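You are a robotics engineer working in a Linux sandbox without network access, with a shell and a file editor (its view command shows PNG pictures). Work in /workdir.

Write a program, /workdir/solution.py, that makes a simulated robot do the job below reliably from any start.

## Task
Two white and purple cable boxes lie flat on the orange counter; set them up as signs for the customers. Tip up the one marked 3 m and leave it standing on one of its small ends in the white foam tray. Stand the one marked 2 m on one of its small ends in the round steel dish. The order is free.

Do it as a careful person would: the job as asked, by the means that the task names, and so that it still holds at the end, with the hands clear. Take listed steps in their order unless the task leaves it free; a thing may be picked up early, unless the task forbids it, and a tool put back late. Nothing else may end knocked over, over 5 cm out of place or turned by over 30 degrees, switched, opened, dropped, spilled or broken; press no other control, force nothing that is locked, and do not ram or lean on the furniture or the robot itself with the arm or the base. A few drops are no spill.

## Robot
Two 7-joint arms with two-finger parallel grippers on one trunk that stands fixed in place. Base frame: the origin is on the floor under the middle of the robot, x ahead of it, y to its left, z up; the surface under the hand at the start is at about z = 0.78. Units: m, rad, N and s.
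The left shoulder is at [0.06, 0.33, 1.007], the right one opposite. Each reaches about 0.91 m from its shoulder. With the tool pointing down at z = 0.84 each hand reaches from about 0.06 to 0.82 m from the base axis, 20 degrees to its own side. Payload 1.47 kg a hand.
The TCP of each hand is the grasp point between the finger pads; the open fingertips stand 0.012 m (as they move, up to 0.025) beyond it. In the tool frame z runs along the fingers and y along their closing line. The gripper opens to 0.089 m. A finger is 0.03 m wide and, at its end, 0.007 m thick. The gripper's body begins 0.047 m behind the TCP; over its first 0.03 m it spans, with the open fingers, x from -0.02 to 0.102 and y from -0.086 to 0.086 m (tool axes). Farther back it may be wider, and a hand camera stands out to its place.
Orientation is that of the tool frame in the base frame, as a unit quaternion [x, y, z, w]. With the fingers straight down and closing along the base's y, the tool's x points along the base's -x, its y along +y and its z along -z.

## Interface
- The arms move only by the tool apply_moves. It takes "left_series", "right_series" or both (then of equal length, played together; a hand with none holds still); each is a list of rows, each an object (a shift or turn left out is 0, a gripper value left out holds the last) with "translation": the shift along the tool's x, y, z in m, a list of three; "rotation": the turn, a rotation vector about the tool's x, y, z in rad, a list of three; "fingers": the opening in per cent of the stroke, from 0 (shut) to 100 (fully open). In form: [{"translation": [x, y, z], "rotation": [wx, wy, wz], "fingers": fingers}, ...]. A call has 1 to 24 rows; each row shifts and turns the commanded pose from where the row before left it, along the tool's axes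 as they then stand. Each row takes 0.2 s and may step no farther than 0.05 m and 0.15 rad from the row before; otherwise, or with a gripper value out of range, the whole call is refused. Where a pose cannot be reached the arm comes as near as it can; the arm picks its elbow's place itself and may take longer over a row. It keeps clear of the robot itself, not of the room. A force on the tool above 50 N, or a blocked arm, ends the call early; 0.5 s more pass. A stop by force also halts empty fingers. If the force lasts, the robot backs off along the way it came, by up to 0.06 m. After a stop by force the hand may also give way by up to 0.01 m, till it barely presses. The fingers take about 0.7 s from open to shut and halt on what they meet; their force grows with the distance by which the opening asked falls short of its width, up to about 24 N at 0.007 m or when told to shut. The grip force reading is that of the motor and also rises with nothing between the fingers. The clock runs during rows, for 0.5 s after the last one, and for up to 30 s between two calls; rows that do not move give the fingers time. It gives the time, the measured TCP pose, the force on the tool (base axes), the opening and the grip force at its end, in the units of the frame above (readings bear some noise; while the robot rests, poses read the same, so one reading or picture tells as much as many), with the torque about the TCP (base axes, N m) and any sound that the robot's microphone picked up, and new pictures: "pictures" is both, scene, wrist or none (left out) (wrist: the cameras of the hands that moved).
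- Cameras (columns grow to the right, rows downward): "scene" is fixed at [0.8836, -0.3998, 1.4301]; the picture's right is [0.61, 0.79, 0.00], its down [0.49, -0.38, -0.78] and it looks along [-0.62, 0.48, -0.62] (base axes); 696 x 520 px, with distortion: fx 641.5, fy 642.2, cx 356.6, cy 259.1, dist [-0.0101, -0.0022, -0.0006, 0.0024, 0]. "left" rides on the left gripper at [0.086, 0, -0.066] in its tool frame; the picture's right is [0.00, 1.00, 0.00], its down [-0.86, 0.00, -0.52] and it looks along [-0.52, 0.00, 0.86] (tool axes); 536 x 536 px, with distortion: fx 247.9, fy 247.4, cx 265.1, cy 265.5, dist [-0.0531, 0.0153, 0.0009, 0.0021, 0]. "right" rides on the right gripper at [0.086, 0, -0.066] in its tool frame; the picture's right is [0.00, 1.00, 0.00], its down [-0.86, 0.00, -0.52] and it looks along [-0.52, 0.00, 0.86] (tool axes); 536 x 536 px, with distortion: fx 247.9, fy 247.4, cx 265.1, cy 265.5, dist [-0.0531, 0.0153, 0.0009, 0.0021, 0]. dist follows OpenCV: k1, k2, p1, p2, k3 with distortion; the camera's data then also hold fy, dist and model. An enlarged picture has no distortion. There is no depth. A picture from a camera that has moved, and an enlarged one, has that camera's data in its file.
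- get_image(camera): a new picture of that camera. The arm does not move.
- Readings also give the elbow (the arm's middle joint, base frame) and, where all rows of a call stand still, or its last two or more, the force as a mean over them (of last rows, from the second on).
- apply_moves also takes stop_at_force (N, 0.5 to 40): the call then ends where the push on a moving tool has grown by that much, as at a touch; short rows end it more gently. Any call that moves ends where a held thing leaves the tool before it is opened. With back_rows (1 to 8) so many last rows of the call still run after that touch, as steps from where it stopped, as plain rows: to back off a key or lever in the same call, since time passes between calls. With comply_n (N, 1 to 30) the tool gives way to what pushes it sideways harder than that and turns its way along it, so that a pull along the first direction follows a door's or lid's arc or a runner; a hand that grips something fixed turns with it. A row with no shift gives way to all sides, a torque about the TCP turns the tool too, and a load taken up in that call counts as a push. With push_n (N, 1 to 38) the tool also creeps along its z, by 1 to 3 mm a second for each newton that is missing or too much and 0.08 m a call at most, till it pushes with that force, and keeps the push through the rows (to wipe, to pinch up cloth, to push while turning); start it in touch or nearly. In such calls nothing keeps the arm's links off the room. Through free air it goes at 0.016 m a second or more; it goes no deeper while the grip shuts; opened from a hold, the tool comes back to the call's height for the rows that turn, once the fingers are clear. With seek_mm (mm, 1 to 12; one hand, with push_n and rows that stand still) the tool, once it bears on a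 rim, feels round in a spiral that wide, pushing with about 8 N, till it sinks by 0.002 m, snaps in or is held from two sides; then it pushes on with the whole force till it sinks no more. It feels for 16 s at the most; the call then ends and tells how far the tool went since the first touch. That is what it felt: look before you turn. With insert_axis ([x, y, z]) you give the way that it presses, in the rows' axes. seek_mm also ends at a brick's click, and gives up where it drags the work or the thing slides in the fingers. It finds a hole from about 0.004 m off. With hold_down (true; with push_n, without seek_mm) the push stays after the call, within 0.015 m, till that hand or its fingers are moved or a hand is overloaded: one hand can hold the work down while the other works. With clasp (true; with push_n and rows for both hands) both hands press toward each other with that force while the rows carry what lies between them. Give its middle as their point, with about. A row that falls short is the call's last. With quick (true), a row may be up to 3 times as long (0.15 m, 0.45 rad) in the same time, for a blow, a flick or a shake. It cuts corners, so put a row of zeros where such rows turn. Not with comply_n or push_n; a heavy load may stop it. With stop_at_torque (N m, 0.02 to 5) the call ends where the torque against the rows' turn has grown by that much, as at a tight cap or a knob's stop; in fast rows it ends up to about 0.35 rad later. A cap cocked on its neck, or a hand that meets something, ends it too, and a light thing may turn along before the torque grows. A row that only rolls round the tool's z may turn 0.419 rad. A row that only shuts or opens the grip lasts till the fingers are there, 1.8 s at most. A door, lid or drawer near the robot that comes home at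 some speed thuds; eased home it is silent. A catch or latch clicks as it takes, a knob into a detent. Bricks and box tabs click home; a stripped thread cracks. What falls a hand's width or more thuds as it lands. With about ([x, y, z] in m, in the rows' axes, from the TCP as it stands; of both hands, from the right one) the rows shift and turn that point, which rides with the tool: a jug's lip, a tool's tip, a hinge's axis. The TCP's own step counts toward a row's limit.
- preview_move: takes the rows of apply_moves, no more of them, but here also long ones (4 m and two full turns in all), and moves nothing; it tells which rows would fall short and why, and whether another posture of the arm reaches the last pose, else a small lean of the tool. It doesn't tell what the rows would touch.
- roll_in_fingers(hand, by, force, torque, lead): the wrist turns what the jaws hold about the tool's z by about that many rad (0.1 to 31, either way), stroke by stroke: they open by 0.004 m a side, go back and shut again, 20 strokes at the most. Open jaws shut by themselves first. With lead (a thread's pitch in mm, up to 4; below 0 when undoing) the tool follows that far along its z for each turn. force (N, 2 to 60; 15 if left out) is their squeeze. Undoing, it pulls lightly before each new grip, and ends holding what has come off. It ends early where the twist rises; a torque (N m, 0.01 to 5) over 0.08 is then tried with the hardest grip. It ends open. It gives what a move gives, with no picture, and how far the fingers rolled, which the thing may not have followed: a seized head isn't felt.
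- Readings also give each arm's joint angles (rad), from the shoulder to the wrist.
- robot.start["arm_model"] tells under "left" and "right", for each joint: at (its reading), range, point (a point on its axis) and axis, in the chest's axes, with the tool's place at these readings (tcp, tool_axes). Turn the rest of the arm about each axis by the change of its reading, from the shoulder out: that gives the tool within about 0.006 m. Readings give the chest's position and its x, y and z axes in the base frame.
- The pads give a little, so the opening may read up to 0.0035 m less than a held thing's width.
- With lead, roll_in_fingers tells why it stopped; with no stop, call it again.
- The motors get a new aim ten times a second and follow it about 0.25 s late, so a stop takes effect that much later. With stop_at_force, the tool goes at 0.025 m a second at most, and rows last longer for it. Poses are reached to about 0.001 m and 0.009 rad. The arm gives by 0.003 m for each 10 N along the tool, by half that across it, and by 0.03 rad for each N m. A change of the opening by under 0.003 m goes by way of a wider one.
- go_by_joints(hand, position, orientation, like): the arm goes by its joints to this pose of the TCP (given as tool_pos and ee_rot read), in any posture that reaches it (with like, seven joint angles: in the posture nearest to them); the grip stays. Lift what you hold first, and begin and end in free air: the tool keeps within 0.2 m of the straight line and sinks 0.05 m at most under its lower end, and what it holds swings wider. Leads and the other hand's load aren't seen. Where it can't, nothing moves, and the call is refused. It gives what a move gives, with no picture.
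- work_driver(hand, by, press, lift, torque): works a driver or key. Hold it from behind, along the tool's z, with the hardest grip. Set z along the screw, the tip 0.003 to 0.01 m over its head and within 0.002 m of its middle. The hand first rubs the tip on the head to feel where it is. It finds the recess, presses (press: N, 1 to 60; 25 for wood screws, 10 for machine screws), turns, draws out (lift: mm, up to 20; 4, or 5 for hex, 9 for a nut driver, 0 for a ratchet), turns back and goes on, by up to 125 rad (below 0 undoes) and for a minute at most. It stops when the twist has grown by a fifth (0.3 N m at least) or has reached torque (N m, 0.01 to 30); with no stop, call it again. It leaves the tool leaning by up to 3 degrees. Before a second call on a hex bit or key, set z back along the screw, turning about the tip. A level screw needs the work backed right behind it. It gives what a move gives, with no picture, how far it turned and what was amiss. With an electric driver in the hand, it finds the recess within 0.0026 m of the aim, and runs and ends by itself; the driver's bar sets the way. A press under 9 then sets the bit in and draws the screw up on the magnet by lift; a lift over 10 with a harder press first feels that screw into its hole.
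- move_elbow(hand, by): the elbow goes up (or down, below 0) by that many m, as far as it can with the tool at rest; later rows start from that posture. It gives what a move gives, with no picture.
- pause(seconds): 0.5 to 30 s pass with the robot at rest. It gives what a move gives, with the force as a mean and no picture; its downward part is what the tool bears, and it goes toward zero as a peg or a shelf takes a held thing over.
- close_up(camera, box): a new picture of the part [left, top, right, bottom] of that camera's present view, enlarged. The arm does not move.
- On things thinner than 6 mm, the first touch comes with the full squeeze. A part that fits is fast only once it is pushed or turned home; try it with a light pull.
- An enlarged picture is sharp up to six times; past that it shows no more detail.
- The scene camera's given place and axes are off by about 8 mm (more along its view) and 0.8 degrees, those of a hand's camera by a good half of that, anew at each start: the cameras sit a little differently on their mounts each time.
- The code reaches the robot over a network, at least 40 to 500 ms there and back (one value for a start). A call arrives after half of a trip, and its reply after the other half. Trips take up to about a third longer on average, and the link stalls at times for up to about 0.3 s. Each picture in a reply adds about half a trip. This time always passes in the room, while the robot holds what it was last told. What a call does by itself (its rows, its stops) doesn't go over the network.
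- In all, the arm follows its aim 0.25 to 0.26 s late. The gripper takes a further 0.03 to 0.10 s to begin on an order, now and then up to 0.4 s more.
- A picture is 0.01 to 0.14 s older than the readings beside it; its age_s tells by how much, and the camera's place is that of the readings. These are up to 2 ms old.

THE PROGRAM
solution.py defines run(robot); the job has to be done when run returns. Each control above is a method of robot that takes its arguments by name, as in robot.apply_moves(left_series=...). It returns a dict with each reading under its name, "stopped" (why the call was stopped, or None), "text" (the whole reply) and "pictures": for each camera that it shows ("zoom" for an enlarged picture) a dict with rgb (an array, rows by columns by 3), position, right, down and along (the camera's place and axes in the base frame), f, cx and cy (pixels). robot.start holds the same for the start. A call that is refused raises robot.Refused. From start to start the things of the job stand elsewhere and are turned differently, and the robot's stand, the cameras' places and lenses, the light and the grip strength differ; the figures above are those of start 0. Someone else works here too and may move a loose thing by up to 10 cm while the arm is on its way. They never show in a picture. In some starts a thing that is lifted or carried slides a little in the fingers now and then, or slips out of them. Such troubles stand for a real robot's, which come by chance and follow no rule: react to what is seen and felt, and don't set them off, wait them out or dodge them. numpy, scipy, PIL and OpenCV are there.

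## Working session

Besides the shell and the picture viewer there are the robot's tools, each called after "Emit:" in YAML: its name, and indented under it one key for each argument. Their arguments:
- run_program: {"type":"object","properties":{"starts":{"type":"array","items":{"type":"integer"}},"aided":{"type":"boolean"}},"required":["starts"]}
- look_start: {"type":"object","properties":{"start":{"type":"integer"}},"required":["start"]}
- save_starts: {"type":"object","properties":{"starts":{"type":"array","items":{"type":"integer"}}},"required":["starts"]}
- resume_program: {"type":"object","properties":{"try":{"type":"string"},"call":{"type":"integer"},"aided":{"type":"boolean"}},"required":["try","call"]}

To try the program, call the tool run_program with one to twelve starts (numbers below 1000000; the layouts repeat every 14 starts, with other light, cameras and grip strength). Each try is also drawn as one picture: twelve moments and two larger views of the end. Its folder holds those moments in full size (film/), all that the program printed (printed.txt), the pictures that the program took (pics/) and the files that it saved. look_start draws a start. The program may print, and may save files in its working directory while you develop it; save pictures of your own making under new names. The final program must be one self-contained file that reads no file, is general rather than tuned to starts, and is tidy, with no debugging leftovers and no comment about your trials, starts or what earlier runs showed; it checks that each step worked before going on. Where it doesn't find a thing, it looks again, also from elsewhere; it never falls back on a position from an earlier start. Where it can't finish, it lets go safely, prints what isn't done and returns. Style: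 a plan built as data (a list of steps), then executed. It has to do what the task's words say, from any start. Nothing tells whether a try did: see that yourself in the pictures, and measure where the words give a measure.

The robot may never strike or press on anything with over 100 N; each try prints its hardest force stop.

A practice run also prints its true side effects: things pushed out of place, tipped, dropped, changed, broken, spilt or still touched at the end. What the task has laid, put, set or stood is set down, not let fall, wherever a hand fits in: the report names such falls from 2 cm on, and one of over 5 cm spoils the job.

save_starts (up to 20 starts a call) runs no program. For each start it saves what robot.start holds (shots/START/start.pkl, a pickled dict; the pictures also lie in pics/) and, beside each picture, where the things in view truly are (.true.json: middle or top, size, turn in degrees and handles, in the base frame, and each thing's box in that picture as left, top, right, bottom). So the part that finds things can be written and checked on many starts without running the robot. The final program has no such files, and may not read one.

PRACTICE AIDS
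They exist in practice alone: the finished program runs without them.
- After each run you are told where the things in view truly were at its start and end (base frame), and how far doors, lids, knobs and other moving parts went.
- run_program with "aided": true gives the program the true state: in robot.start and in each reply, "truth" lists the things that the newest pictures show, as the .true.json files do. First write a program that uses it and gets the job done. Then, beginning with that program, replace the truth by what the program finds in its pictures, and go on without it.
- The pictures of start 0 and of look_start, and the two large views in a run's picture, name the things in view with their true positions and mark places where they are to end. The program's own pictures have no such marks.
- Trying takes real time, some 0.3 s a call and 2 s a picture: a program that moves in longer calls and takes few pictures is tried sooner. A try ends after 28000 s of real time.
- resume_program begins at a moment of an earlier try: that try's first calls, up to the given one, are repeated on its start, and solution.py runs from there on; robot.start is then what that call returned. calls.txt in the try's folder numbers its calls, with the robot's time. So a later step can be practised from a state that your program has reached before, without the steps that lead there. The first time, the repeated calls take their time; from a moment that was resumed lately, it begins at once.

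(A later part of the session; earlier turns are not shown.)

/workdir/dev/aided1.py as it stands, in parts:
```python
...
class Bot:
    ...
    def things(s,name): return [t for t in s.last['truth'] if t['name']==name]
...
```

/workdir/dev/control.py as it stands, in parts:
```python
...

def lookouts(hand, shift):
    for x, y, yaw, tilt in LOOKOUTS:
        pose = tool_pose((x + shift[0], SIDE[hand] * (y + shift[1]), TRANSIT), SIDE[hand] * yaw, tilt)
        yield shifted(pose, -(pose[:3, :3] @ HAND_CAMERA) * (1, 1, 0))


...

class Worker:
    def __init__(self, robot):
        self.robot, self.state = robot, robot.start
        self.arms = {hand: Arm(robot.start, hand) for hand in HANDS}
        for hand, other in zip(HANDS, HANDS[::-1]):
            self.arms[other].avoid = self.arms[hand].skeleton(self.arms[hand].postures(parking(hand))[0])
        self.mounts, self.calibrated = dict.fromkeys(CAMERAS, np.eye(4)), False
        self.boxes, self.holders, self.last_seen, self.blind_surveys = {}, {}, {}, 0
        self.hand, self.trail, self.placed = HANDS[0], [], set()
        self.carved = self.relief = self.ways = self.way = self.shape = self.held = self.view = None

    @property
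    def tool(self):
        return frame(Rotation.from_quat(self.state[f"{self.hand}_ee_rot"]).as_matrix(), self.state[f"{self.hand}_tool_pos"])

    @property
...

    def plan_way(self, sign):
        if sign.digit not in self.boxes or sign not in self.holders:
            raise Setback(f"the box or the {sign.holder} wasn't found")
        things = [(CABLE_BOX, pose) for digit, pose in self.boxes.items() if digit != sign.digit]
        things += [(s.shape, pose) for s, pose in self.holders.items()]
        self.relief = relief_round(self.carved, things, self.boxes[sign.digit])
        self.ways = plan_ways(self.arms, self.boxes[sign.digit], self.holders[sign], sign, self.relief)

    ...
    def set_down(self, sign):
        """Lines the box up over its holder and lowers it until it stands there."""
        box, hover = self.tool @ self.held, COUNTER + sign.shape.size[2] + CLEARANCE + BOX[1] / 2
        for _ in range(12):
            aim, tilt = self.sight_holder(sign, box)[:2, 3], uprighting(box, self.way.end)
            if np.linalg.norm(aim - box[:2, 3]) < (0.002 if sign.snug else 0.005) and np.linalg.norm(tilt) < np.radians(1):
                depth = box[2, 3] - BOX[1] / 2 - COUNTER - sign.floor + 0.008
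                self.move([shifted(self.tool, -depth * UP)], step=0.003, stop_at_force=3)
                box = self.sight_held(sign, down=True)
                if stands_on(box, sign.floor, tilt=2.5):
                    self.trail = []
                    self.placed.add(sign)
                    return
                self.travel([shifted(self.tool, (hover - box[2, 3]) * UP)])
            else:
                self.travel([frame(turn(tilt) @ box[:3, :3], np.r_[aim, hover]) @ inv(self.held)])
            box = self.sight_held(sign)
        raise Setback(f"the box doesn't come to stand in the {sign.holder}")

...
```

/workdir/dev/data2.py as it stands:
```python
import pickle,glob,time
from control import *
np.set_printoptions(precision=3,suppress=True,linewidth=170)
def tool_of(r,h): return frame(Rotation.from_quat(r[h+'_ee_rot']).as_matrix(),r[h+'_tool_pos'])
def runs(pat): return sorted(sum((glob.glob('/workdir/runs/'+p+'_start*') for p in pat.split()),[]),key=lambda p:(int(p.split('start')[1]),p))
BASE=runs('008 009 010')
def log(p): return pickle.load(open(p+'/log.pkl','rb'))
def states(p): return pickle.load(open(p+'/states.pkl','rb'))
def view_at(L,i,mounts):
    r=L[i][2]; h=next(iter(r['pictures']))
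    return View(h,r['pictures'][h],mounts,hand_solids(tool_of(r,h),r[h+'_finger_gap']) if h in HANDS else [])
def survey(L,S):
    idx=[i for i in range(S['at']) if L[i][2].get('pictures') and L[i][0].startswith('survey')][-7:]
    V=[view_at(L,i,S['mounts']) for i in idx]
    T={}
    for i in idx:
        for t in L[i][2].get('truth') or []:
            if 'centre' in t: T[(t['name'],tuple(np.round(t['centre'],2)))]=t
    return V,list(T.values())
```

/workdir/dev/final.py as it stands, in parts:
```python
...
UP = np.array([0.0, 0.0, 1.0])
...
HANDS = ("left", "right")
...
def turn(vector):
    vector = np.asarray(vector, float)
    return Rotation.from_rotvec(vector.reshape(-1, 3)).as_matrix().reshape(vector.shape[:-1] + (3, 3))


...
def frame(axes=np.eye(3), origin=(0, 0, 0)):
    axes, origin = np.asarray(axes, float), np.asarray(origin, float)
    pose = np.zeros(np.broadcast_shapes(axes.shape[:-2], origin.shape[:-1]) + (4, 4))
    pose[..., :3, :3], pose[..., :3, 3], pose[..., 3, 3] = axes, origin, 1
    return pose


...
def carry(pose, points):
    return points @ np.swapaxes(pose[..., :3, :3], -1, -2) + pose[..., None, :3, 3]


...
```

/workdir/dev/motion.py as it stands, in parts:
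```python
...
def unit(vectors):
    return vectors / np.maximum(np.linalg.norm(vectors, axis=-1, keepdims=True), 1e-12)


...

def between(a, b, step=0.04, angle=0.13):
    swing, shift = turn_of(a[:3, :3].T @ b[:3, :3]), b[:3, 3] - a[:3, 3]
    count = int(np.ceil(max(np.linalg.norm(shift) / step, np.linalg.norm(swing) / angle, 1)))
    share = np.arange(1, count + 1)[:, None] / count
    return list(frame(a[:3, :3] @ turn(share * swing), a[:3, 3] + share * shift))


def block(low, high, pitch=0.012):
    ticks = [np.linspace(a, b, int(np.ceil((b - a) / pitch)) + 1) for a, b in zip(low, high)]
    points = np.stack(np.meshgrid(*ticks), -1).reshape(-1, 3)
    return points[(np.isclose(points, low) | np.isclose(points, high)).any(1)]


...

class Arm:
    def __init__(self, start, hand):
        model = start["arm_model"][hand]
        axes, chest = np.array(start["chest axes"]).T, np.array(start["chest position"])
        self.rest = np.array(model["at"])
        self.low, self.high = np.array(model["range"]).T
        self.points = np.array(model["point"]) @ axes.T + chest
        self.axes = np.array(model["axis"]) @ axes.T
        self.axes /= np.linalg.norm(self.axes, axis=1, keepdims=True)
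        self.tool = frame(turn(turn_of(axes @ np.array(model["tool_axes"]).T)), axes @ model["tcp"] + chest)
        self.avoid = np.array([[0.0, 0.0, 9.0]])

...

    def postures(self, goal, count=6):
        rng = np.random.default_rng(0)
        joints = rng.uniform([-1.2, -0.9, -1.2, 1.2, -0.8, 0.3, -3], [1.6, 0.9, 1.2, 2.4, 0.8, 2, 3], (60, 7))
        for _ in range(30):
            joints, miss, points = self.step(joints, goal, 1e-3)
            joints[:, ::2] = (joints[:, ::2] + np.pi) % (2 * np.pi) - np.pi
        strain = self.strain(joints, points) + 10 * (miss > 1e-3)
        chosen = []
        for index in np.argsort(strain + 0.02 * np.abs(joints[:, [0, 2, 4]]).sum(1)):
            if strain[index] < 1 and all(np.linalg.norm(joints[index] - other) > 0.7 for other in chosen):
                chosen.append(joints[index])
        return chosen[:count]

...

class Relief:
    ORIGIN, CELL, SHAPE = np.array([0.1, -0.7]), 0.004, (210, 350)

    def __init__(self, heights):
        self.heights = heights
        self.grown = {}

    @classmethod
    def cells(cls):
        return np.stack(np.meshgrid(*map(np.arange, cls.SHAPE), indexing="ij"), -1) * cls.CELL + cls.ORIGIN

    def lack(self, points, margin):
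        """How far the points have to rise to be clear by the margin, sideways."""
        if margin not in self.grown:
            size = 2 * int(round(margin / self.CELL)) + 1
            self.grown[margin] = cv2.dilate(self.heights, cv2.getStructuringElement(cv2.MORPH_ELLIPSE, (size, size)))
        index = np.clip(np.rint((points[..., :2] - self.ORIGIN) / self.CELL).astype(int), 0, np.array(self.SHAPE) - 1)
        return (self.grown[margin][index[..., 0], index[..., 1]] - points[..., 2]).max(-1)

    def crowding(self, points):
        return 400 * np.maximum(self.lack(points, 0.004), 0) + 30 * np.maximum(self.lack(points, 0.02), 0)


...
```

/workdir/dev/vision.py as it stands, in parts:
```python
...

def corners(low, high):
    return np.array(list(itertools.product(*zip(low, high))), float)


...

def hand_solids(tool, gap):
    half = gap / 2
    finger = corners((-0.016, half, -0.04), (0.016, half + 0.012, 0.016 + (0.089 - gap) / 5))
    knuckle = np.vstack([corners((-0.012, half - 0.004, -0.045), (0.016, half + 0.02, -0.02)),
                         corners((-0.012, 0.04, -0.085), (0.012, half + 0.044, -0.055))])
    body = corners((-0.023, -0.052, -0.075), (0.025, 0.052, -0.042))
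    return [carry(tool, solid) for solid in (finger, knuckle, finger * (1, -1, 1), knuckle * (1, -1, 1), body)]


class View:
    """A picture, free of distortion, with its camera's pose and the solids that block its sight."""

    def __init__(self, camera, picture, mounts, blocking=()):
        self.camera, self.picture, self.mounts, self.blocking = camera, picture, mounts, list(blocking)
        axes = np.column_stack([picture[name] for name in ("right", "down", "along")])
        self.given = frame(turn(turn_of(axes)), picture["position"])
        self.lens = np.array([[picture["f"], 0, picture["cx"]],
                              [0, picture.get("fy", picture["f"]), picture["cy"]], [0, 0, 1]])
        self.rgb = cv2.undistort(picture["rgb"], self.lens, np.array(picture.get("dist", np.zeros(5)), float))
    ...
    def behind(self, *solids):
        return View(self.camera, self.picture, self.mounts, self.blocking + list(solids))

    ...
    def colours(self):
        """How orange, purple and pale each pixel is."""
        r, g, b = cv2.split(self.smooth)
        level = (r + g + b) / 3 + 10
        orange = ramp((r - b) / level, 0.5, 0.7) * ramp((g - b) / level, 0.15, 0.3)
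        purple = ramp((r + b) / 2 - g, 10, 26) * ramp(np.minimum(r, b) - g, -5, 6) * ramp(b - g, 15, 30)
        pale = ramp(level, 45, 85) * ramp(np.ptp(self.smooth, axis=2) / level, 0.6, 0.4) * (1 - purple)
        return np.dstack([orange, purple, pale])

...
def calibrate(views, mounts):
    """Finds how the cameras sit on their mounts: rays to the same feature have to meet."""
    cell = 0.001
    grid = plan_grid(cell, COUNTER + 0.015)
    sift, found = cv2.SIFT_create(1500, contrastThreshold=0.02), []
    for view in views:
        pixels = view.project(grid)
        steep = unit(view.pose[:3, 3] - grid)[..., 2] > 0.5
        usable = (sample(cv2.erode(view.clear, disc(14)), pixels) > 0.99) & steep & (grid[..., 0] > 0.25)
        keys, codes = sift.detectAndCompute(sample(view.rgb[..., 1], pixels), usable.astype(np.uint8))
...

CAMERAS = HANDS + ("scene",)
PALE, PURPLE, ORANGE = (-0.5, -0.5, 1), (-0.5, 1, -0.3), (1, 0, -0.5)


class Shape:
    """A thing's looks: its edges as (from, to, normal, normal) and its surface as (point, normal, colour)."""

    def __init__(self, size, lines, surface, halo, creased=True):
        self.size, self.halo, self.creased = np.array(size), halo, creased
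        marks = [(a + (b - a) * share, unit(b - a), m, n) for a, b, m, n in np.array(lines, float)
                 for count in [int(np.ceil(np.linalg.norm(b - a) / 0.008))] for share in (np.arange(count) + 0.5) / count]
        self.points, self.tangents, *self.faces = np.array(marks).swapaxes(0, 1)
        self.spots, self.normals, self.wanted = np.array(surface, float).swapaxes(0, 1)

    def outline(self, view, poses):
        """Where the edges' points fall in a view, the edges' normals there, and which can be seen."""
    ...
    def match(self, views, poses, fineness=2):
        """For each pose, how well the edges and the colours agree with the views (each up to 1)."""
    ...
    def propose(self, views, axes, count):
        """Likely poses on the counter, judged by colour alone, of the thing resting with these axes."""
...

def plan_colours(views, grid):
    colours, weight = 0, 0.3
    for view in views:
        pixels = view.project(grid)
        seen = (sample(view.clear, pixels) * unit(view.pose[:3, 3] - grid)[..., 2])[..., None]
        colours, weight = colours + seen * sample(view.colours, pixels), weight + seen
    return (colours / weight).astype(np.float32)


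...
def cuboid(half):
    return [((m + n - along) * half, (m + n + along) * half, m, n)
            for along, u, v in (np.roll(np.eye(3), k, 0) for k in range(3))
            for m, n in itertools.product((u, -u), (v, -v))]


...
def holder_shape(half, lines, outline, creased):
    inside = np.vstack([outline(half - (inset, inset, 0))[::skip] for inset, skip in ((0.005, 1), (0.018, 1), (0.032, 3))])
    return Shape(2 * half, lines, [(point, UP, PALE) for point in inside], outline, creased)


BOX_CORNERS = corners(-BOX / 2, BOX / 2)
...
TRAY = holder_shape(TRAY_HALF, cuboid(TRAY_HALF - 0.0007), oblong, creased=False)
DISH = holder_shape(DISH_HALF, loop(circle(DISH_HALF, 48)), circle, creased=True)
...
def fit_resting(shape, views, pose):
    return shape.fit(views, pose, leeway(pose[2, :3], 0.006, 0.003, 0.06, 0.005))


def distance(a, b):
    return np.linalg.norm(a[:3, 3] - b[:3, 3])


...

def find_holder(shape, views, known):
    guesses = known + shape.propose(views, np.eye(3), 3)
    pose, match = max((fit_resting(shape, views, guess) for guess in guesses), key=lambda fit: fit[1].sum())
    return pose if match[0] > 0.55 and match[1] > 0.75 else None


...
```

```bash
cd /workdir/dev && python3 - <<'EOF'
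p='vision.py'; s=open(p).read()
def rep(a,b):
    global s
    assert s.count(a)==1,(s.count(a),a)
    s=s.replace(a,b)
rep('''        r, g, b = cv2.split(self.smooth)
        level = (r + g + b) / 3 + 10
''','''        rgb = without_cast(self.smooth)
        r, g, b = cv2.split(rgb)
        level = (r + g + b) / 3 + 10
''')
rep('np.ptp(self.smooth, axis=2)','np.ptp(rgb, axis=2)')
rep('''class View:
''','''def without_cast(rgb):
    """A picture without the camera's colour cast, which is judged by the counter's hue."""
    r, g, b = cv2.split(rgb)
    counter = np.median(np.vstack([rgb[(r > 1.15 * g) & (g > 1.15 * b)], COUNTER_HUE]), 0)
    return rgb * np.clip(COUNTER_HUE * counter[1] / np.maximum(counter, 1e-3), 0.85, 1.15).astype(np.float32)


class View:
''')
rep('''

def corners(low, high):''','''

CAMERAS = HANDS + ("scene",)
COUNTER_HUE = np.array([1.53, 1.0, 0.52])
PALE, PURPLE, ORANGE = (-0.5, -0.5, 1), (-0.5, 1, -0.3), (1, 0, -0.5)


def corners(low, high):''')
rep('''CAMERAS = HANDS + ("scene",)
PALE, PURPLE, ORANGE = (-0.5, -0.5, 1), (-0.5, 1, -0.3), (1, 0, -0.5)


class Shape''','''class Shape''')
open(p,'w').write(s)
EOF
export OMP_NUM_THREADS=1 OPENBLAS_NUM_THREADS=1
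cat > t25.py <<'EOF'
"""True and false holder scores in surveys."""
import sys
from data2 import *
out={}
for p in runs(sys.argv[1]):
    L=log(p); SS=states(p)
    for S in (SS[0],SS[-1]):
        V,T=survey(L,S)
        V2=[v.behind(*[carry(b,BOX_CORNERS) for b in S['boxes'].values()]) for v in V]
        for t in T:
            shape={'foam screen tray':TRAY,'steel screw dish':DISH}.get(t['name'])
            if shape:
                P=frame(turn(np.radians(t['yaw'])*UP),t['centre'])
                for g in [P]+shape.propose(V2,np.eye(3),4):
                    q,m=fit_resting(shape,V2,g); d=distance(q,P)
                    if g is P or d>0.02: out.setdefault((t['name'],'true' if g is P else 'false'),[]).append((m.round(2).tolist(),p[-9:],round(float(d),3)))
for k,v in out.items():
    sg=1 if k[1]=='true' else -1
    print(k,len(v))
    for key in (lambda r:r[0][0],lambda r:r[0][1],lambda r:sum(r[0])): print('    ',[(np.round(r[0],2).tolist(),r[1][-4:],r[2]) for r in sorted(v,key=lambda r:sg*key(r))[:3]])
EOF
(python3 t25.py "020 012" > /tmp/t25.txt 2>&1 &); timeout 500 python3 t22.py | grep -E "colour|bare|\('"; sleep 100; cat /tmp/t25.txt
```

```text
('left', 'right')
  bare median 0.88 low [(1062, 'r', 0.82), (1051, 'l', 0.82), (1034, 'r', 0.82)] high [(1027, 'l', 0.93), (1050, 'l', 0.95)]
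  cable colour 190 median 0.90 low [(1062, 'r', 0.71), (1020, 'r', 0.71), (1028, 'r', 0.72), (1017, 'r', 0.73), (1006, 'r', 0.73)]
  tray colour 70 median 0.93 low [(1051, 'l', 0.77), (18, 'l', 0.79), (7, 'l', 0.8), (12, 'l', 0.81), (1072, 'l', 0.82)]
  dish colour 120 median 0.93 low [(3, 'r', 0.81), (1027, 'l', 0.82), (3, 'l', 0.84), (1055, 'l', 0.85), (1036, 'l', 0.88)]
('scene',)
  bare median 0.89 low [(1020, 's', 0.83), (1067, 's', 0.84), (1030, 's', 0.84)] high [(17, 's', 0.92), (1064, 's', 0.93)]
  cable colour 100 median 0.89 low [(1029, 's', 0.73), (1015, 's', 0.81), (4, 's', 0.82), (1078, 's', 0.82), (1071, 's', 0.82)]
  tray colour 96 median 0.93 low [(1058, 's', 0.58), (1079, 's', 0.78), (1023, 's', 0.79), (8, 's', 0.85), (1003, 's', 0.9)]
  dish colour 100 median 0.92 low [(5, 's', 0.84), (3, 's', 0.84), (1036, 's', 0.86), (1056, 's', 0.86), (9, 's', 0.87)]
('foam screen tray', 'true') 30
     [([0.82, 0.97], 'rt10', 0.005), ([0.84, 0.98], 'art3', 0.006), ([0.84, 0.99], '1020', 0.003)]
     [([0.82, 0.97], 'rt10', 0.005), ([0.85, 0.98], 'art2', 0.001), ([0.84, 0.98], 'art3', 0.006)]
     [([0.82, 0.97], 'rt10', 0.005), ([0.84, 0.98], 'art3', 0.006), ([0.84, 0.98], '1051', 0.002)]
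('foam screen tray', 'false') 90
     [([0.75, 0.7], 'art8', 0.497), ([0.73, 0.53], '1058', 0.495), ([0.73, 0.53], '1058', 0.495)]
     [([0.21, 0.97], '1058', 0.699), ([0.21, 0.97], '1058', 0.699), ([0.32, 0.96], 'art3', 0.604)]
     [([0.75, 0.7], 'art8', 0.497), ([0.72, 0.66], '1050', 0.494), ([0.72, 0.64], '1051', 0.498)]
('steel screw dish', 'true') 30
     [([0.75, 0.93], '1058', 0.002), ([0.76, 0.98], 'art8', 0.001), ([0.76, 0.92], 'art8', 0.001)]
     [([0.77, 0.86], '1054', 0.001), ([0.78, 0.87], '1035', 0.003), ([0.79, 0.89], 'art2', 0.003)]
     [([0.77, 0.86], '1054', 0.001), ([0.78, 0.87], '1035', 0.003), ([0.79, 0.89], 'art2', 0.003)]
('steel screw dish', 'false') 96
     [([0.47, 0.98], '1071', 0.263), ([0.46, 0.98], 'art6', 0.214), ([0.45, 0.94], 'art3', 0.277)]
     [([0.37, 1.02], '1050', 0.588), ([0.33, 0.99], 'art6', 0.223), ([0.33, 0.99], 'rt13', 0.213)]
     [([0.47, 0.98], '1071', 0.263), ([0.46, 0.98], 'art6', 0.214), ([0.44, 0.98], '1035', 0.592)]
```

```bash
cd /workdir && python3 - <<'EOF'
def edit(p,*pairs):
    s=open(p).read()
    for a,b in pairs:
        assert s.count(a)==1,(s.count(a),a)
        s=s.replace(a,b)
    open(p,'w').write(s)
edit('dev/vision.py',
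('return pose if match[0] > 0.55 and match[1] > 0.75 else None','return pose if match[0] > 0.6 and match[1] > 0.75 else None'),
('''        marks = [(a + (b - a) * share, unit(b - a), m, n) for a, b, m, n in np.array(lines, float)
                 for count in [int(np.ceil(np.linalg.norm(b - a) / 0.008))] for share in (np.arange(count) + 0.5) / count]
''','''        marks = []
        for a, b, m, n in np.array(lines, float):
            count = int(np.ceil(np.linalg.norm(b - a) / 0.008))
            marks += [(a + (b - a) * share, unit(b - a), m, n) for share in (np.arange(count) + 0.5) / count]
'''),
('''    inside = np.vstack([outline(half - (inset, inset, 0))[::skip] for inset, skip in ((0.005, 1), (0.018, 1), (0.032, 3))])
    return Shape(2 * half, lines, [(point, UP, PALE) for point in inside], outline, creased)''',
'''    rings = [outline(half - (inset, inset, 0))[::skip] for inset, skip in ((0.005, 1), (0.018, 1), (0.032, 3))]
    return Shape(2 * half, lines, [(point, UP, PALE) for point in np.vstack(rings)], outline, creased)'''),
('''def hand_solids(tool, gap):
''','''def hand_solids(tool, gap):
    """The parts of a hand that its own camera sees, each as the corners of a convex solid."""
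'''),
('''def plan_colours(views, grid):
''','''def plan_colours(views, grid):
    """The colours at a level grid of points, as a mean over the views."""
'''),
('''    """Finds how the cameras sit on their mounts: rays to the same feature have to meet."""''',
'''    """Finds how the cameras sit on their mounts, so that rays to the same feature meet; gives how many do."""'''),
('''def find_holder(shape, views, known):
''','''def find_holder(shape, views, known):
    """The pose of the tray or the dish, or None."""
'''),
)
edit('dev/motion.py',
('''class Arm:
''','''class Arm:
    """An arm's kinematics, for many postures at a time."""

'''),
('''class Relief:
''','''class Relief:
    """A map of the heights of what stands on the counter."""

'''),
('''def between(a, b, step=0.04, angle=0.13):
''','''def between(a, b, step=0.04, angle=0.13):
    """Poses in even steps from a to b, without a."""
'''),
('''def block(low, high, pitch=0.012):
''','''def block(low, high, pitch=0.012):
    """Points on the surface of a cuboid."""
'''),
('''    def postures(self, goal, count=6):
''','''    def postures(self, goal, count=6):
        """Distinct sets of joint angles that put the tool at the goal, the easiest first."""
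'''),
('''    def crowding(self, points):
''','''    def crowding(self, points):
        """The cost of these points coming near to things."""
'''),
)
edit('dev/control.py',
('''        return frame(Rotation.from_quat(self.state[f"{self.hand}_ee_rot"]).as_matrix(), self.state[f"{self.hand}_tool_pos"])
''','''        axes = Rotation.from_quat(self.state[f"{self.hand}_ee_rot"]).as_matrix()
        return frame(axes, self.state[f"{self.hand}_tool_pos"])
'''),
('''            if np.linalg.norm(aim - box[:2, 3]) < (0.002 if sign.snug else 0.005) and np.linalg.norm(tilt) < np.radians(1):
''','''            centred = np.linalg.norm(aim - box[:2, 3]) < (0.002 if sign.snug else 0.005)
            if centred and np.linalg.norm(tilt) < np.radians(1):
'''),
('''class Worker:
''','''class Worker:
    """What the robot knows of the counter, the hand at work, and the steps that a plan is made of."""

'''),
('''def lookouts(hand, shift):
''','''def lookouts(hand, shift):
    """Tool poses that put the hand's camera over the counter."""
'''),
('''    def plan_way(self, sign):
''','''    def plan_way(self, sign):
        """Ranks the ways by which an arm can take the box and stand it in its holder."""
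'''),
)
EOF
python3 dev/build.py && sed -n '1,30p;255,300p' solution.py && grep -n -i -E "start [0-9]|trial|debug|open\(|truth|run [0-9]" solution.py
```

```text
1015 lines; longest 119
"""Stands the 3 m cable box in the foam tray and the 2 m box in the steel dish.

The hand cameras survey the counter, models of the things are fitted to the pictures, and a way is planned for
the arm that reaches best. The job is a list of steps; each checks its result, and a setback leads to a new survey.
Poses are 4 x 4 matrices in the base frame. A box's x runs across it, y to its purple end, z out of its printed face.
"""
import itertools
from collections import Counter, namedtuple
from functools import cached_property

import cv2
import numpy as np
from scipy.optimize import least_squares
from scipy.spatial.transform import Rotation

# Geometry and planning ----------------------------------------------------------------------------

UP = np.array([0.0, 0.0, 1.0])
COUNTER = 0.78
BOX = np.array([0.07, 0.14, 0.03])
HANDS = ("left", "right")
SIDE = {"left": 1.0, "right": -1.0}
CLEARANCE = 0.025
TRANSIT = 1.1


def turn(vector):
    vector = np.asarray(vector, float)
    return Rotation.from_rotvec(vector.reshape(-1, 3)).as_matrix().reshape(vector.shape[:-1] + (3, 3))

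    for hand, own in options.items():
        if own:
            paths = np.array([np.vstack([way.down, way.over, way.up]) for way in own])
            strains, travels = arms[hand].follow(np.array([way.posture for way in own]), paths)
            ways += [way._replace(cost=way.cost + 2 * strain ** 2 + 0.1 * travel)
                     for way, strain, travel in zip(own, strains, travels) if strain < 1]
    return sorted(ways, key=lambda way: way.cost)


# Seeing -------------------------------------------------------------------------------------------

CAMERAS = HANDS + ("scene",)
COUNTER_HUE = np.array([1.53, 1.0, 0.52])
PALE, PURPLE, ORANGE = (-0.5, -0.5, 1), (-0.5, 1, -0.3), (1, 0, -0.5)


def corners(low, high):
    return np.array(list(itertools.product(*zip(low, high))), float)


def ramp(value, low, high):
    return np.clip((value - low) / (high - low), 0, 1)


def nudge(x):
    return frame(turn(x[..., 3:]), x[..., :3])


def disc(radius):
    return cv2.getStructuringElement(cv2.MORPH_ELLIPSE, (2 * radius + 1, 2 * radius + 1))


def hand_solids(tool, gap):
    """The parts of a hand that its own camera sees, each as the corners of a convex solid."""
    half = gap / 2
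    finger = corners((-0.016, half, -0.04), (0.016, half + 0.012, 0.016 + (0.089 - gap) / 5))
    knuckle = np.vstack([corners((-0.012, half - 0.004, -0.045), (0.016, half + 0.02, -0.02)),
                         corners((-0.012, 0.04, -0.085), (0.012, half + 0.044, -0.055))])
    body = corners((-0.023, -0.052, -0.075), (0.025, 0.052, -0.042))
    return [carry(tool, solid) for solid in (finger, knuckle, finger * (1, -1, 1), knuckle * (1, -1, 1), body)]


def without_cast(rgb):
    """A picture without the camera's colour cast, which is judged by the counter's hue."""
    r, g, b = cv2.split(rgb)
    counter = np.median(np.vstack([rgb[(r > 1.15 * g) & (g > 1.15 * b)], COUNTER_HUE]), 0)
```

```bash
cd /workdir && sed -i '/^STROKE = 0.089$/d' dev/control.py && sed -i 's/^CLEARANCE = 0.025$/STROKE = 0.089\nCLEARANCE = 0.025/' dev/motion.py && sed -i 's/(0.089 - gap)/(STROKE - gap)/' dev/vision.py && python3 dev/build.py && grep -n "STROKE" solution.py && python3 -c "import solution" && rm -rf __pycache__
```

```text
1015 lines; longest 119
23:STROKE = 0.089
291:    finger = corners((-0.016, half, -0.04), (0.016, half + 0.012, 0.016 + (STROKE - gap) / 5))
825:        self.send([{"fingers": min(100 * (self.gap + 0.008) / STROKE, 100)}])
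873:            if self.gap < STROKE - 0.004:
```

Emit:
run_program:
  starts: [24,25,26,27,28,29,30,31,32,33,34,35]
  aided: false

```text
start 24: the program ran to its end; ended at 304 s after 121 calls; force stops 0; side effects: none; picture: runs/021_start24/film.png
truly, at the start (base frame, m): boxed cable middle [0.511, -0.159, 0.795], turned 130.0 degrees; foam screen tray middle [0.695, 0.104, 0.787], turned 8.0 degrees; boxed cable middle [0.469, 0.018, 0.795], turned -123.0 degrees; steel screw dish middle [0.388, 0.267, 0.792], turned 6.0 degrees; phone middle [0.665, -0.065, 0.784], turned 162.0 degrees; pen pot middle [0.65, 0.33, 0.829], turned 90.0 degrees; boxed screen guard middle [0.632, -0.345, 0.795], turned -173.0 degrees; phone middle [0.625, -0.35, 0.784], turned 176.0 degrees; stretched pink rubber band middle [0.74, -0.28, 0.787]; pink rubber band middle [0.777, -0.187, 0.781]; green rubber band middle [0.784, -0.177, 0.784]; yellow rubber band middle [0.78, -0.203, 0.784]; orange rubber band middle [0.787, -0.145, 0.781]; stretched green rubber band middle [0.772, -0.246, 0.787]; rubber-banded phone middle [0.756, -0.287, 0.787], turned -21.0 degrees; stretched green rubber band middle [0.751, -0.299, 0.788]
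truly, at the end (base frame, m): boxed cable middle [0.694, 0.104, 0.854], turned -173.0 degrees; foam screen tray middle [0.695, 0.104, 0.787], turned 8.0 degrees; boxed cable middle [0.388, 0.266, 0.859], turned -44.0 degrees; steel screw dish middle [0.388, 0.266, 0.792], turned 6.0 degrees; new phone screen middle [0.44, 0.6, 0.781], turned 90.0 degrees
truly, parts that move: tweezers spring leg turns from 0 (shut) to 3 (open) degrees: -0 at the start, -0 to -0 on the way, -0 at the end; glue remover rod turns from 0 (shut) to 360 (open) degrees: 0 at the start, 0 to 0 on the way, 0 at the end
take_hold (3 m): the box is no longer where it was
Both boxes stand in their places.

start 25: the program ran to its end; ended at 236 s after 96 calls; force stops 0; side effects: none; picture: runs/021_start25/film.png
truly, at the start (base frame, m): boxed cable middle [0.403, -0.281, 0.795], turned -8.0 degrees; foam screen tray middle [0.61, 0.1, 0.787], turned 84.0 degrees; boxed cable middle [0.406, -0.025, 0.795], turned 41.0 degrees; steel screw dish middle [0.383, 0.296, 0.792], turned 106.0 degrees; pen pot middle [0.6, 0.28, 0.829], turned 90.0 degrees; opening pick middle [0.698, 0.21, 0.78], turned 110.0 degrees; opening pick middle [0.707, 0.169, 0.78], turned -120.0 degrees; alcohol bottle cap middle [0.79, 0.214, 0.898], turned -110.0 degrees; phone middle [0.615, -0.115, 0.784], turned 162.0 degrees; alcohol bottle middle [0.79, 0.214, 0.841], turned -110.0 degrees; red rubber band middle [0.777, 0.074, 0.781]
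truly, at the end (base frame, m): boxed cable middle [0.608, 0.099, 0.854], turned -96.0 degrees; foam screen tray middle [0.61, 0.1, 0.787], turned 84.0 degrees; boxed cable middle [0.382, 0.298, 0.859], turned -1.0 degrees; steel screw dish middle [0.381, 0.298, 0.792], turned 104.0 degrees; new phone screen middle [0.39, 0.55, 0.781], turned 90.0 degrees
truly, parts that move: UV lamp start button slides from 0 (shut) to 2 (open) mm: -0 at the start, -0 to -0 on the way, -0 at the end; glue remover rod turns from 0 (shut) to 360 (open) degrees: 0 at the start, 0 to 0 on the way, 0 at the end; tweezers spring leg turns from 0 (shut) to 3 (open) degrees: -0 at the start, -0 to -0 on the way, -0 at the end
Both boxes stand in their places.

start 26: the program ran to its end; ended at 255 s after 93 calls; force stops 0; side effects: none; picture: runs/021_start26/film.png
truly, at the start (base frame, m): boxed cable middle [0.377, -0.176, 0.795], turned 65.0 degrees; foam screen tray middle [0.667, 0.129, 0.787], turned 87.0 degrees; boxed cable middle [0.4, 0.0, 0.795], turned 90.0 degrees; steel screw dish middle [0.418, 0.115, 0.792], turned -172.0 degrees; pen pot middle [0.65, 0.28, 0.829], turned 90.0 degrees; phone middle [0.665, -0.115, 0.784], turned 162.0 degrees
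truly, at the end (base frame, m): boxed cable middle [0.667, 0.128, 0.854], turned -93.0 degrees; foam screen tray middle [0.667, 0.129, 0.787], turned 87.0 degrees; boxed cable middle [0.421, 0.114, 0.859], turned 58.0 degrees; steel screw dish middle [0.417, 0.116, 0.792], turned -173.0 degrees
truly, parts that move: tweezers spring leg turns from 0 (shut) to 3 (open) degrees: -0 at the start, -0 to -0 on the way, -0 at the end; glue remover rod turns from 0 (shut) to 360 (open) degrees: 0 at the start, 0 to 0 on the way, 0 at the end
Both boxes stand in their places.

start 27: the program ran to its end; ended at 225 s after 90 calls; force stops 0; side effects: none; picture: runs/021_start27/film.png
truly, at the start (base frame, m): boxed cable middle [0.395, -0.265, 0.795], turned 44.0 degrees; foam screen tray middle [0.629, 0.068, 0.787], turned 6.0 degrees; boxed cable middle [0.401, 0.075, 0.795], turned 12.0 degrees; steel screw dish middle [0.452, 0.232, 0.792], turned 47.0 degrees; pen pot middle [0.6, 0.28, 0.829], turned 90.0 degrees; opening pick middle [0.698, 0.209, 0.78], turned 110.0 degrees; alcohol bottle cap middle [0.79, 0.214, 0.898], turned -110.0 degrees; opening pick middle [0.707, 0.169, 0.78], turned -120.0 degrees; alcohol bottle middle [0.79, 0.214, 0.841], turned -110.0 degrees; UV lamp start button middle [0.692, 0.545, 0.888], slid to -0.0 (shut 0.0, open 0.002); new phone screen middle [0.39, 0.55, 0.781], turned 90.0 degrees; UV curing lamp middle [0.71, 0.545, 0.833], turned 90.0 degrees; phone middle [0.615, -0.115, 0.784], turned 162.0 degrees; red rubber band middle [0.777, 0.073, 0.781]; lint-free wipe middle [0.834, 0.311, 0.784], its own corners [[0.812, 0.267, 0.78], [0.879, 0.312, 0.78], [0.856, 0.355, 0.78], [0.79, 0.311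, 0.78]], 100% lying open
truly, at the end (base frame, m): boxed cable middle [0.628, 0.07, 0.854], turned 171.0 degrees; foam screen tray middle [0.629, 0.068, 0.787], turned 6.0 degrees; boxed cable middle [0.451, 0.234, 0.86], turned 3.0 degrees; steel screw dish middle [0.451, 0.234, 0.792], turned 49.0 degrees; new phone screen middle [0.39, 0.55, 0.781], turned 90.0 degrees
truly, parts that move: UV lamp start button slides from 0 (shut) to 2 (open) mm: -0 at the start, -0 to -0 on the way, -0 at the end; glue remover rod turns from 0 (shut) to 360 (open) degrees: 0 at the start, 0 to 0 on the way, 0 at the end; tweezers spring leg turns from 0 (shut) to 3 (open) degrees: -0 at the start, -0 to -0 on the way, -0 at the end
Both boxes stand in their places.

start 28: the program ran to its end; ended at 227 s after 92 calls; force stops 0; side effects: none; picture: runs/021_start28/film.png
truly, at the start (base frame, m): boxed cable middle [0.392, -0.186, 0.795], turned 55.0 degrees; foam screen tray middle [0.61, 0.1, 0.787], turned 84.0 degrees; boxed cable middle [0.408, -0.003, 0.795], turned 82.0 degrees; steel screw dish middle [0.436, 0.185, 0.792], turned 76.0 degrees; phone middle [0.615, -0.115, 0.784], turned 162.0 degrees; pen pot middle [0.6, 0.28, 0.829], turned 90.0 degrees; boxed screen guard middle [0.582, -0.395, 0.795], turned -173.0 degrees; phone middle [0.575, -0.4, 0.784], turned 176.0 degrees; orange rubber band middle [0.737, -0.195, 0.781]; pink rubber band middle [0.727, -0.237, 0.781]; green rubber band middle [0.734, -0.226, 0.784]; stretched pink rubber band middle [0.69, -0.33, 0.787]; yellow rubber band middle [0.73, -0.253, 0.784]; steel tweezers middle [0.753, -0.107, 0.781], turned 61.0 degrees; stretched green rubber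 band middle [0.722, -0.296, 0.787]; tweezers spring leg middle [0.755, -0.103, 0.785], turned to -0.0 degrees (shut 0.0, open 3.0)
truly, at the end (base frame, m): boxed cable middle [0.612, 0.101, 0.854], turned -96.0 degrees; foam screen tray middle [0.61, 0.1, 0.787], turned 84.0 degrees; boxed cable middle [0.436, 0.184, 0.861], turned 42.0 degrees; steel screw dish middle [0.435, 0.184, 0.792], turned 76.0 degrees; new phone screen middle [0.39, 0.55, 0.781], turned 90.0 degrees
truly, parts that move: tweezers spring leg turns from 0 (shut) to 3 (open) degrees: -0 at the start, -0 to -0 on the way, -0 at the end; UV lamp start button slides from 0 (shut) to 2 (open) mm: -0 at the start, -0 to -0 on the way, -0 at the end; contact cleaner spray button slides from 0 (shut) to 2 (open) mm: -0 at the start, -0 to -0 on the way, -0 at the end; glue remover rod turns from 0 (shut) to 360 (open) degrees: 0 at the start, 0 to 0 on the way, 0 at the end
Both boxes stand in their places.

start 29: the program ran to its end; ended at 373 s after 126 calls; force stops 0; side effects: none; picture: runs/021_start29/film.png
truly, at the start (base frame, m): boxed cable middle [0.532, -0.089, 0.795], turned -20.0 degrees; foam screen tray middle [0.66, 0.15, 0.787], turned 84.0 degrees; boxed cable middle [0.373, -0.161, 0.795], turned 65.0 degrees; steel screw dish middle [0.462, 0.382, 0.792], turned 175.0 degrees; phone middle [0.665, -0.065, 0.784], turned 162.0 degrees; boxed screen guard middle [0.632, -0.345, 0.795], turned -173.0 degrees
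truly, at the end (base frame, m): boxed cable middle [0.655, 0.15, 0.854], turned -96.0 degrees; foam screen tray middle [0.66, 0.15, 0.787], turned 84.0 degrees; boxed cable middle [0.462, 0.383, 0.861], turned 11.0 degrees; steel screw dish middle [0.462, 0.383, 0.792], turned 175.0 degrees; new phone screen middle [0.44, 0.6, 0.781], turned 90.0 degrees
truly, parts that move: tweezers spring leg turns from 0 (shut) to 3 (open) degrees: -0 at the start, -0 to -0 on the way, -0 at the end; glue remover rod turns from 0 (shut) to 360 (open) degrees: 0 at the start, 0 to 0 on the way, 0 at the end; contact cleaner spray button slides from 0 (shut) to 2 (open) mm: -0 at the start, -0 to -0 on the way, -0 at the end
tip_up (2 m): the box slipped out of the fingers
Both boxes stand in their places.

start 30: the program ran to its end; ended at 321 s after 125 calls; force stops 0; side effects: none; picture: runs/021_start30/film.png
truly, at the start (base frame, m): boxed cable middle [0.439, -0.236, 0.795], turned 110.0 degrees; foam screen tray middle [0.679, 0.131, 0.787], turned -96.0 degrees; boxed cable middle [0.474, -0.044, 0.795], turned 162.0 degrees; steel screw dish middle [0.449, 0.266, 0.792], turned 53.0 degrees; pen pot middle [0.65, 0.33, 0.829], turned 90.0 degrees; opening pick middle [0.748, 0.26, 0.78], turned 110.0 degrees; opening pick middle [0.757, 0.219, 0.78], turned -120.0 degrees; phone middle [0.665, -0.065, 0.784], turned 162.0 degrees; alcohol bottle cap middle [0.84, 0.264, 0.898], turned -110.0 degrees; boxed screen guard middle [0.632, -0.345, 0.795], turned -173.0 degrees
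truly, at the end (base frame, m): boxed cable middle [0.681, 0.13, 0.854], turned -96.0 degrees; foam screen tray middle [0.679, 0.131, 0.787], turned -96.0 degrees; boxed cable middle [0.45, 0.267, 0.861], turned -65.0 degrees; steel screw dish middle [0.449, 0.267, 0.792], turned 53.0 degrees; new phone screen middle [0.44, 0.6, 0.781], turned 90.0 degrees
truly, parts that move: tweezers spring leg turns from 0 (shut) to 3 (open) degrees: -0 at the start, -0 to -0 on the way, -0 at the end; glue remover rod turns from 0 (shut) to 360 (open) degrees: 0 at the start, 0 to 0 on the way, 0 at the end
tip_up (2 m): stopped in row 14 (right hand): the held thing left the tool; the commanded pose is now the measured one
Both boxes stand in their places.

start 31: the program ran to its end; ended at 312 s after 118 calls; force stops 0; side effects: none; picture: runs/021_start31/film.png
truly, at the start (base frame, m): boxed cable middle [0.517, -0.157, 0.795], turned 144.0 degrees; foam screen tray middle [0.66, 0.1, 0.787], turned 84.0 degrees; boxed cable middle [0.445, 0.064, 0.795], turned 92.0 degrees; steel screw dish middle [0.389, 0.189, 0.792], turned 95.0 degrees; pen pot middle [0.65, 0.28, 0.829], turned 90.0 degrees; phone middle [0.665, -0.115, 0.784], turned 162.0 degrees; opening pick middle [0.748, 0.21, 0.78], turned 110.0 degrees; opening pick middle [0.757, 0.169, 0.78], turned -120.0 degrees; new phone screen middle [0.44, 0.55, 0.781], turned 90.0 degrees; alcohol bottle cap middle [0.84, 0.214, 0.898], turned -110.0 degrees
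truly, at the end (base frame, m): boxed cable middle [0.66, 0.1, 0.854], turned -96.0 degrees; foam screen tray middle [0.66, 0.1, 0.787], turned 84.0 degrees; boxed cable middle [0.389, 0.188, 0.859], turned 42.0 degrees; steel screw dish middle [0.389, 0.189, 0.792], turned 94.0 degrees
truly, parts that move: tweezers spring leg turns from 0 (shut) to 3 (open) degrees: -0 at the start, -0 to -0 on the way, -0 at the end; glue remover rod turns from 0 (shut) to 360 (open) degrees: 0 at the start, 0 to 0 on the way, 0 at the end
take_hold (3 m): the box is no longer where it was
Both boxes stand in their places.

start 32: the program ran to its end; ended at 404 s after 155 calls; force stops 0; side effects: none; picture: runs/021_start32/film.png
truly, at the start (base frame, m): boxed cable middle [0.426, -0.237, 0.795], turned -155.0 degrees; foam screen tray middle [0.66, 0.15, 0.787], turned 84.0 degrees; boxed cable middle [0.44, -0.003, 0.795], turned -88.0 degrees; steel screw dish middle [0.411, 0.342, 0.792], turned 169.0 degrees; pen pot middle [0.65, 0.33, 0.829], turned 90.0 degrees; phone middle [0.665, -0.065, 0.784], turned 162.0 degrees
truly, at the end (base frame, m): boxed cable middle [0.661, 0.15, 0.854], turned -96.0 degrees; foam screen tray middle [0.66, 0.15, 0.787], turned 84.0 degrees; boxed cable middle [0.411, 0.343, 0.859], turned -12.0 degrees; steel screw dish middle [0.411, 0.342, 0.792], turned 169.0 degrees; new phone screen middle [0.44, 0.6, 0.781], turned 90.0 degrees
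truly, parts that move: tweezers spring leg turns from 0 (shut) to 3 (open) degrees: -0 at the start, -0 to -0 on the way, -0 at the end; glue remover rod turns from 0 (shut) to 360 (open) degrees: 0 at the start, 0 to 0 on the way, 0 at the end; glue remover power button slides from 0 (shut) to 2 (open) mm: -0 at the start, -0 to -0 on the way, -0 at the end; contact cleaner spray button slides from 0 (shut) to 2 (open) mm: -0 at the start, -0 to -0 on the way, -0 at the end
tip_up (2 m): stopped in row 14 (left hand): the held thing left the tool; the commanded pose is now the measured one
tip_up (2 m): stopped in row 13 (left hand): the held thing left the tool; the commanded pose is now the measured one
Both boxes stand in their places.

start 33: the program ran to its end; ended at 224 s after 90 calls; force stops 0; side effects: none; picture: runs/021_start33/film.png
truly, at the start (base frame, m): boxed cable middle [0.348, -0.16, 0.795], turned 137.0 degrees; foam screen tray middle [0.648, 0.085, 0.787], turned 172.0 degrees; boxed cable middle [0.493, -0.134, 0.795], turned -1.0 degrees; steel screw dish middle [0.357, 0.188, 0.792], turned -61.0 degrees; pen pot middle [0.6, 0.28, 0.829], turned 90.0 degrees; opening pick middle [0.698, 0.21, 0.78], turned 110.0 degrees; phone middle [0.615, -0.115, 0.784], turned 162.0 degrees; opening pick middle [0.707, 0.169, 0.78], turned -120.0 degrees; boxed screen guard middle [0.582, -0.395, 0.795], turned -173.0 degrees; phone middle [0.575, -0.4, 0.784], turned 176.0 degrees; alcohol bottle cap middle [0.79, 0.214, 0.898], turned -110.0 degrees; new phone screen middle [0.39, 0.55, 0.781], turned 90.0 degrees; alcohol bottle middle [0.79, 0.214, 0.841], turned -110.0 degrees; stretched pink rubber band middle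 [0.69, -0.33, 0.787]; rubber-banded phone middle [0.706, -0.336, 0.787], turned -21.0 degrees; stretched green rubber band middle [0.702, -0.348, 0.788]
truly, at the end (base frame, m): boxed cable middle [0.648, 0.086, 0.854], turned 173.0 degrees; foam screen tray middle [0.648, 0.085, 0.787], turned 172.0 degrees; boxed cable middle [0.356, 0.187, 0.86], turned 47.0 degrees; steel screw dish middle [0.356, 0.188, 0.792], turned -60.0 degrees; new phone screen middle [0.39, 0.55, 0.781], turned 90.0 degrees
truly, parts that move: UV lamp start button slides from 0 (shut) to 2 (open) mm: -0 at the start, -0 to -0 on the way, -0 at the end; glue remover rod turns from 0 (shut) to 360 (open) degrees: 0 at the start, 0 to 0 on the way, 0 at the end; tweezers spring leg turns from 0 (shut) to 3 (open) degrees: -0 at the start, -0 to -0 on the way, -0 at the end
Both boxes stand in their places.

start 34: the program ran to its end; ended at 294 s after 122 calls; force stops 0; side effects: none; picture: runs/021_start34/film.png
truly, at the start (base frame, m): boxed cable middle [0.378, -0.204, 0.795], turned 91.0 degrees; foam screen tray middle [0.61, 0.1, 0.787], turned 84.0 degrees; boxed cable middle [0.457, -0.055, 0.795], turned 89.0 degrees; steel screw dish middle [0.4, 0.147, 0.792], turned 163.0 degrees; phone middle [0.615, -0.115, 0.784], turned 162.0 degrees; boxed screen guard middle [0.582, -0.395, 0.795], turned -173.0 degrees; phone middle [0.575, -0.4, 0.784], turned 176.0 degrees; stretched pink rubber band middle [0.69, -0.33, 0.787]; pink rubber band middle [0.727, -0.237, 0.781]; orange rubber band middle [0.737, -0.195, 0.781]; green rubber band middle [0.734, -0.226, 0.784]; yellow rubber band middle [0.73, -0.253, 0.784]; stretched green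 rubber band middle [0.722, -0.296, 0.787]; steel tweezers middle [0.753, -0.107, 0.781], turned 61.0 degrees; rubber-banded phone middle [0.706, -0.336, 0.787], turned -21.0 degrees; stretched green rubber band middle [0.702, -0.348, 0.788]
truly, at the end (base frame, m): boxed cable middle [0.611, 0.099, 0.854], turned -96.0 degrees; foam screen tray middle [0.61, 0.101, 0.787], turned 84.0 degrees; boxed cable middle [0.401, 0.148, 0.86], turned 141.0 degrees; steel screw dish middle [0.401, 0.147, 0.792], turned 163.0 degrees; new phone screen middle [0.39, 0.55, 0.781], turned 90.0 degrees
truly, parts that move: UV lamp start button slides from 0 (shut) to 2 (open) mm: -0 at the start, -0 to -0 on the way, -0 at the end; contact cleaner spray button slides from 0 (shut) to 2 (open) mm: -0 at the start, -0 to -0 on the way, -0 at the end; glue remover rod turns from 0 (shut) to 360 (open) degrees: 0 at the start, 0 to 0 on the way, 0 at the end; tweezers spring leg turns from 0 (shut) to 3 (open) degrees: -0 at the start, -0 to -0 on the way, -0 at the end
tip_up (3 m): the box has slid to the fingertips
Both boxes stand in their places.

start 35: the program ran to its end; ended at 246 s after 93 calls; force stops 0; side effects: none; picture: runs/021_start35/film.png
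truly, at the start (base frame, m): boxed cable middle [0.393, -0.278, 0.795], turned -124.0 degrees; foam screen tray middle [0.61, 0.05, 0.787], turned 84.0 degrees; boxed cable middle [0.479, -0.089, 0.795], turned -156.0 degrees; steel screw dish middle [0.363, 0.173, 0.792], turned 52.0 degrees; pen pot middle [0.6, 0.23, 0.829], turned 90.0 degrees; phone middle [0.615, -0.165, 0.784], turned 162.0 degrees; opening pick middle [0.698, 0.159, 0.78], turned 110.0 degrees
truly, at the end (base frame, m): boxed cable middle [0.608, 0.051, 0.854], turned -96.0 degrees; foam screen tray middle [0.61, 0.051, 0.787], turned 84.0 degrees; boxed cable middle [0.362, 0.173, 0.86], turned 45.0 degrees; steel screw dish middle [0.363, 0.173, 0.792], turned 52.0 degrees; new phone screen middle [0.39, 0.5, 0.781], turned 90.0 degrees
truly, parts that move: UV lamp start button slides from 0 (shut) to 2 (open) mm: -0 at the start, -0 to -0 on the way, -0 at the end; contact cleaner spray button slides from 0 (shut) to 2 (open) mm: -0 at the start, -0 to -0 on the way, -0 at the end; tweezers spring leg turns from 0 (shut) to 3 (open) degrees: -0 at the start, -0 to -0 on the way, -0 at the end; glue remover rod turns from 0 (shut) to 360 (open) degrees: 0 at the start, 0 to 0 on the way, 0 at the end
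Both boxes stand in their places.
```

```bash
cd /workdir && cp solution.py dev/fallback_021.py && for s in 29 30 32; do echo "== $s"; awk '{print $1,$2,$4,$5,$6,$7,$8}' runs/021_start$s/calls.txt | sed -n '58,70p' | tr '\n' ';'; echo; done; ls runs/021_start32/pics | grep png | tr '\n' ' '; cat dev/t15.py
```

```text
== 29
58 183.6 preview_move    ;59 186.5 apply_moves    ;60 188.5 apply_moves    ;61 190.4 apply_moves    ;62 191.8 apply_moves    ;63 195.4 apply_moves    ;64 197.6 apply_moves    ;65 198.8 apply_moves    ;66 200.6 apply_moves    ;67 201.9 apply_moves    ;68 206.7 apply_moves    ;69 207.8 apply_moves    ;70 209.5 apply_moves    ;
== 30
58 168.2 preview_move    ;59 170.2 apply_moves    ;60 171.1 apply_moves    ;61 172.4 apply_moves    ;62 173.3 apply_moves    ;63 176.3 apply_moves    ;64 178.1 apply_moves    ;65 179.0 apply_moves    ;66 180.3 apply_moves    ;67 181.2 apply_moves    ;68 185.5 apply_moves    ;69 186.6 apply_moves    ;70 188.1 apply_moves    ;
== 32
58 162.8 apply_moves    ;59 163.8 apply_moves    ;60 165.2 apply_moves    ;61 166.2 apply_moves    ;62 169.1 apply_moves    ;63 170.7 apply_moves    ;64 171.6 apply_moves    ;65 172.9 apply_moves    ;66 173.8 apply_moves    ;67 178.8 apply_moves    ;68 179.9 apply_moves    ;69 181.4 apply_moves    ;70 185.0 apply_moves    ;
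000_left.png 000_right.png 000_scene.png 005_left.png 007_left.png 010_left.png 014_right.png 017_right.png 019_right.png 022_scene.png 027_right.png 030_right.png 034_right.png 036_right.png 039_right.png 042_right.png 044_right.png 047_right.png 054_left.png 057_left.png 060_left.png 064_right.png 066_right.png 069_right.png 071_scene.png 076_left.png 078_left.png 082_left.png 084_left.png 093_left.png 095_left.png 097_left.png 101_right.png 103_right.png 106_right.png 108_scene.png 113_left.png 115_left.png 118_left.png 120_left.png 129_left.png 131_left.png 133_left.png 137_right.png 139_right.png 141_right.png 143_scene.png 148_left.png 150_left.png 153_left.png 155_left.png 158_left.png 160_left.png 162_left.png 164_left.png 171_left.png 173_left.png 175_left.png 179_right.png 181_right.png 183_right.png 185_scene.png from data2 import *
import re,sys
for p in runs(sys.argv[1]):
    L=log(p); prev=None
    for line in open(p+'/out.txt'):
        m=re.match(r'\s+fit call (\d+) size 0.14 match \[(.*?)\] moved (\S+) \[(.*?)\] (\S+) (\S+)',line)
        if not m: continue
        i=int(m[1]); tag=L[i][0].split(':')[0]; r=L[i][2]; h=next(iter(r['pictures'])); T=tool_of(r,h)
        c=np.array(eval(m[4])); loc=carry(inv(T),c[None])[0]; tooltilt=np.degrees(np.arcsin(T[2,0])); rel=float(m[6])+tooltilt
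        if tag in('tip_up','set_down') and prev is not None and float(m[3])>3:
            def tcp(loc,rel):
                a=np.radians(rel); return np.array([[np.cos(a),-np.sin(a)],[np.sin(a),np.cos(a)]])@loc[[0,2]]
            print(p[-11:],i,tag,f'tilt {prev[2]:.0f}->{float(m[6]):.0f} centre {float(m[3]):.0f} mm pitch {rel-prev[1]:.0f}',(1000*tcp(prev[0],prev[1])).round(),(1000*tcp(loc,rel)).round(),'grip',r[h+'_grip_force'],f"dt {r['t']-prev[3]:.1f}")
        prev=(loc,rel,float(m[6]),r['t'])
    for i,(t,k,r) in enumerate(L):
        if 'left the tool' in (r.get('stopped') or ''): print(p[-11:],i,t,'SLIP OUT',r['stopped'][:20])
```

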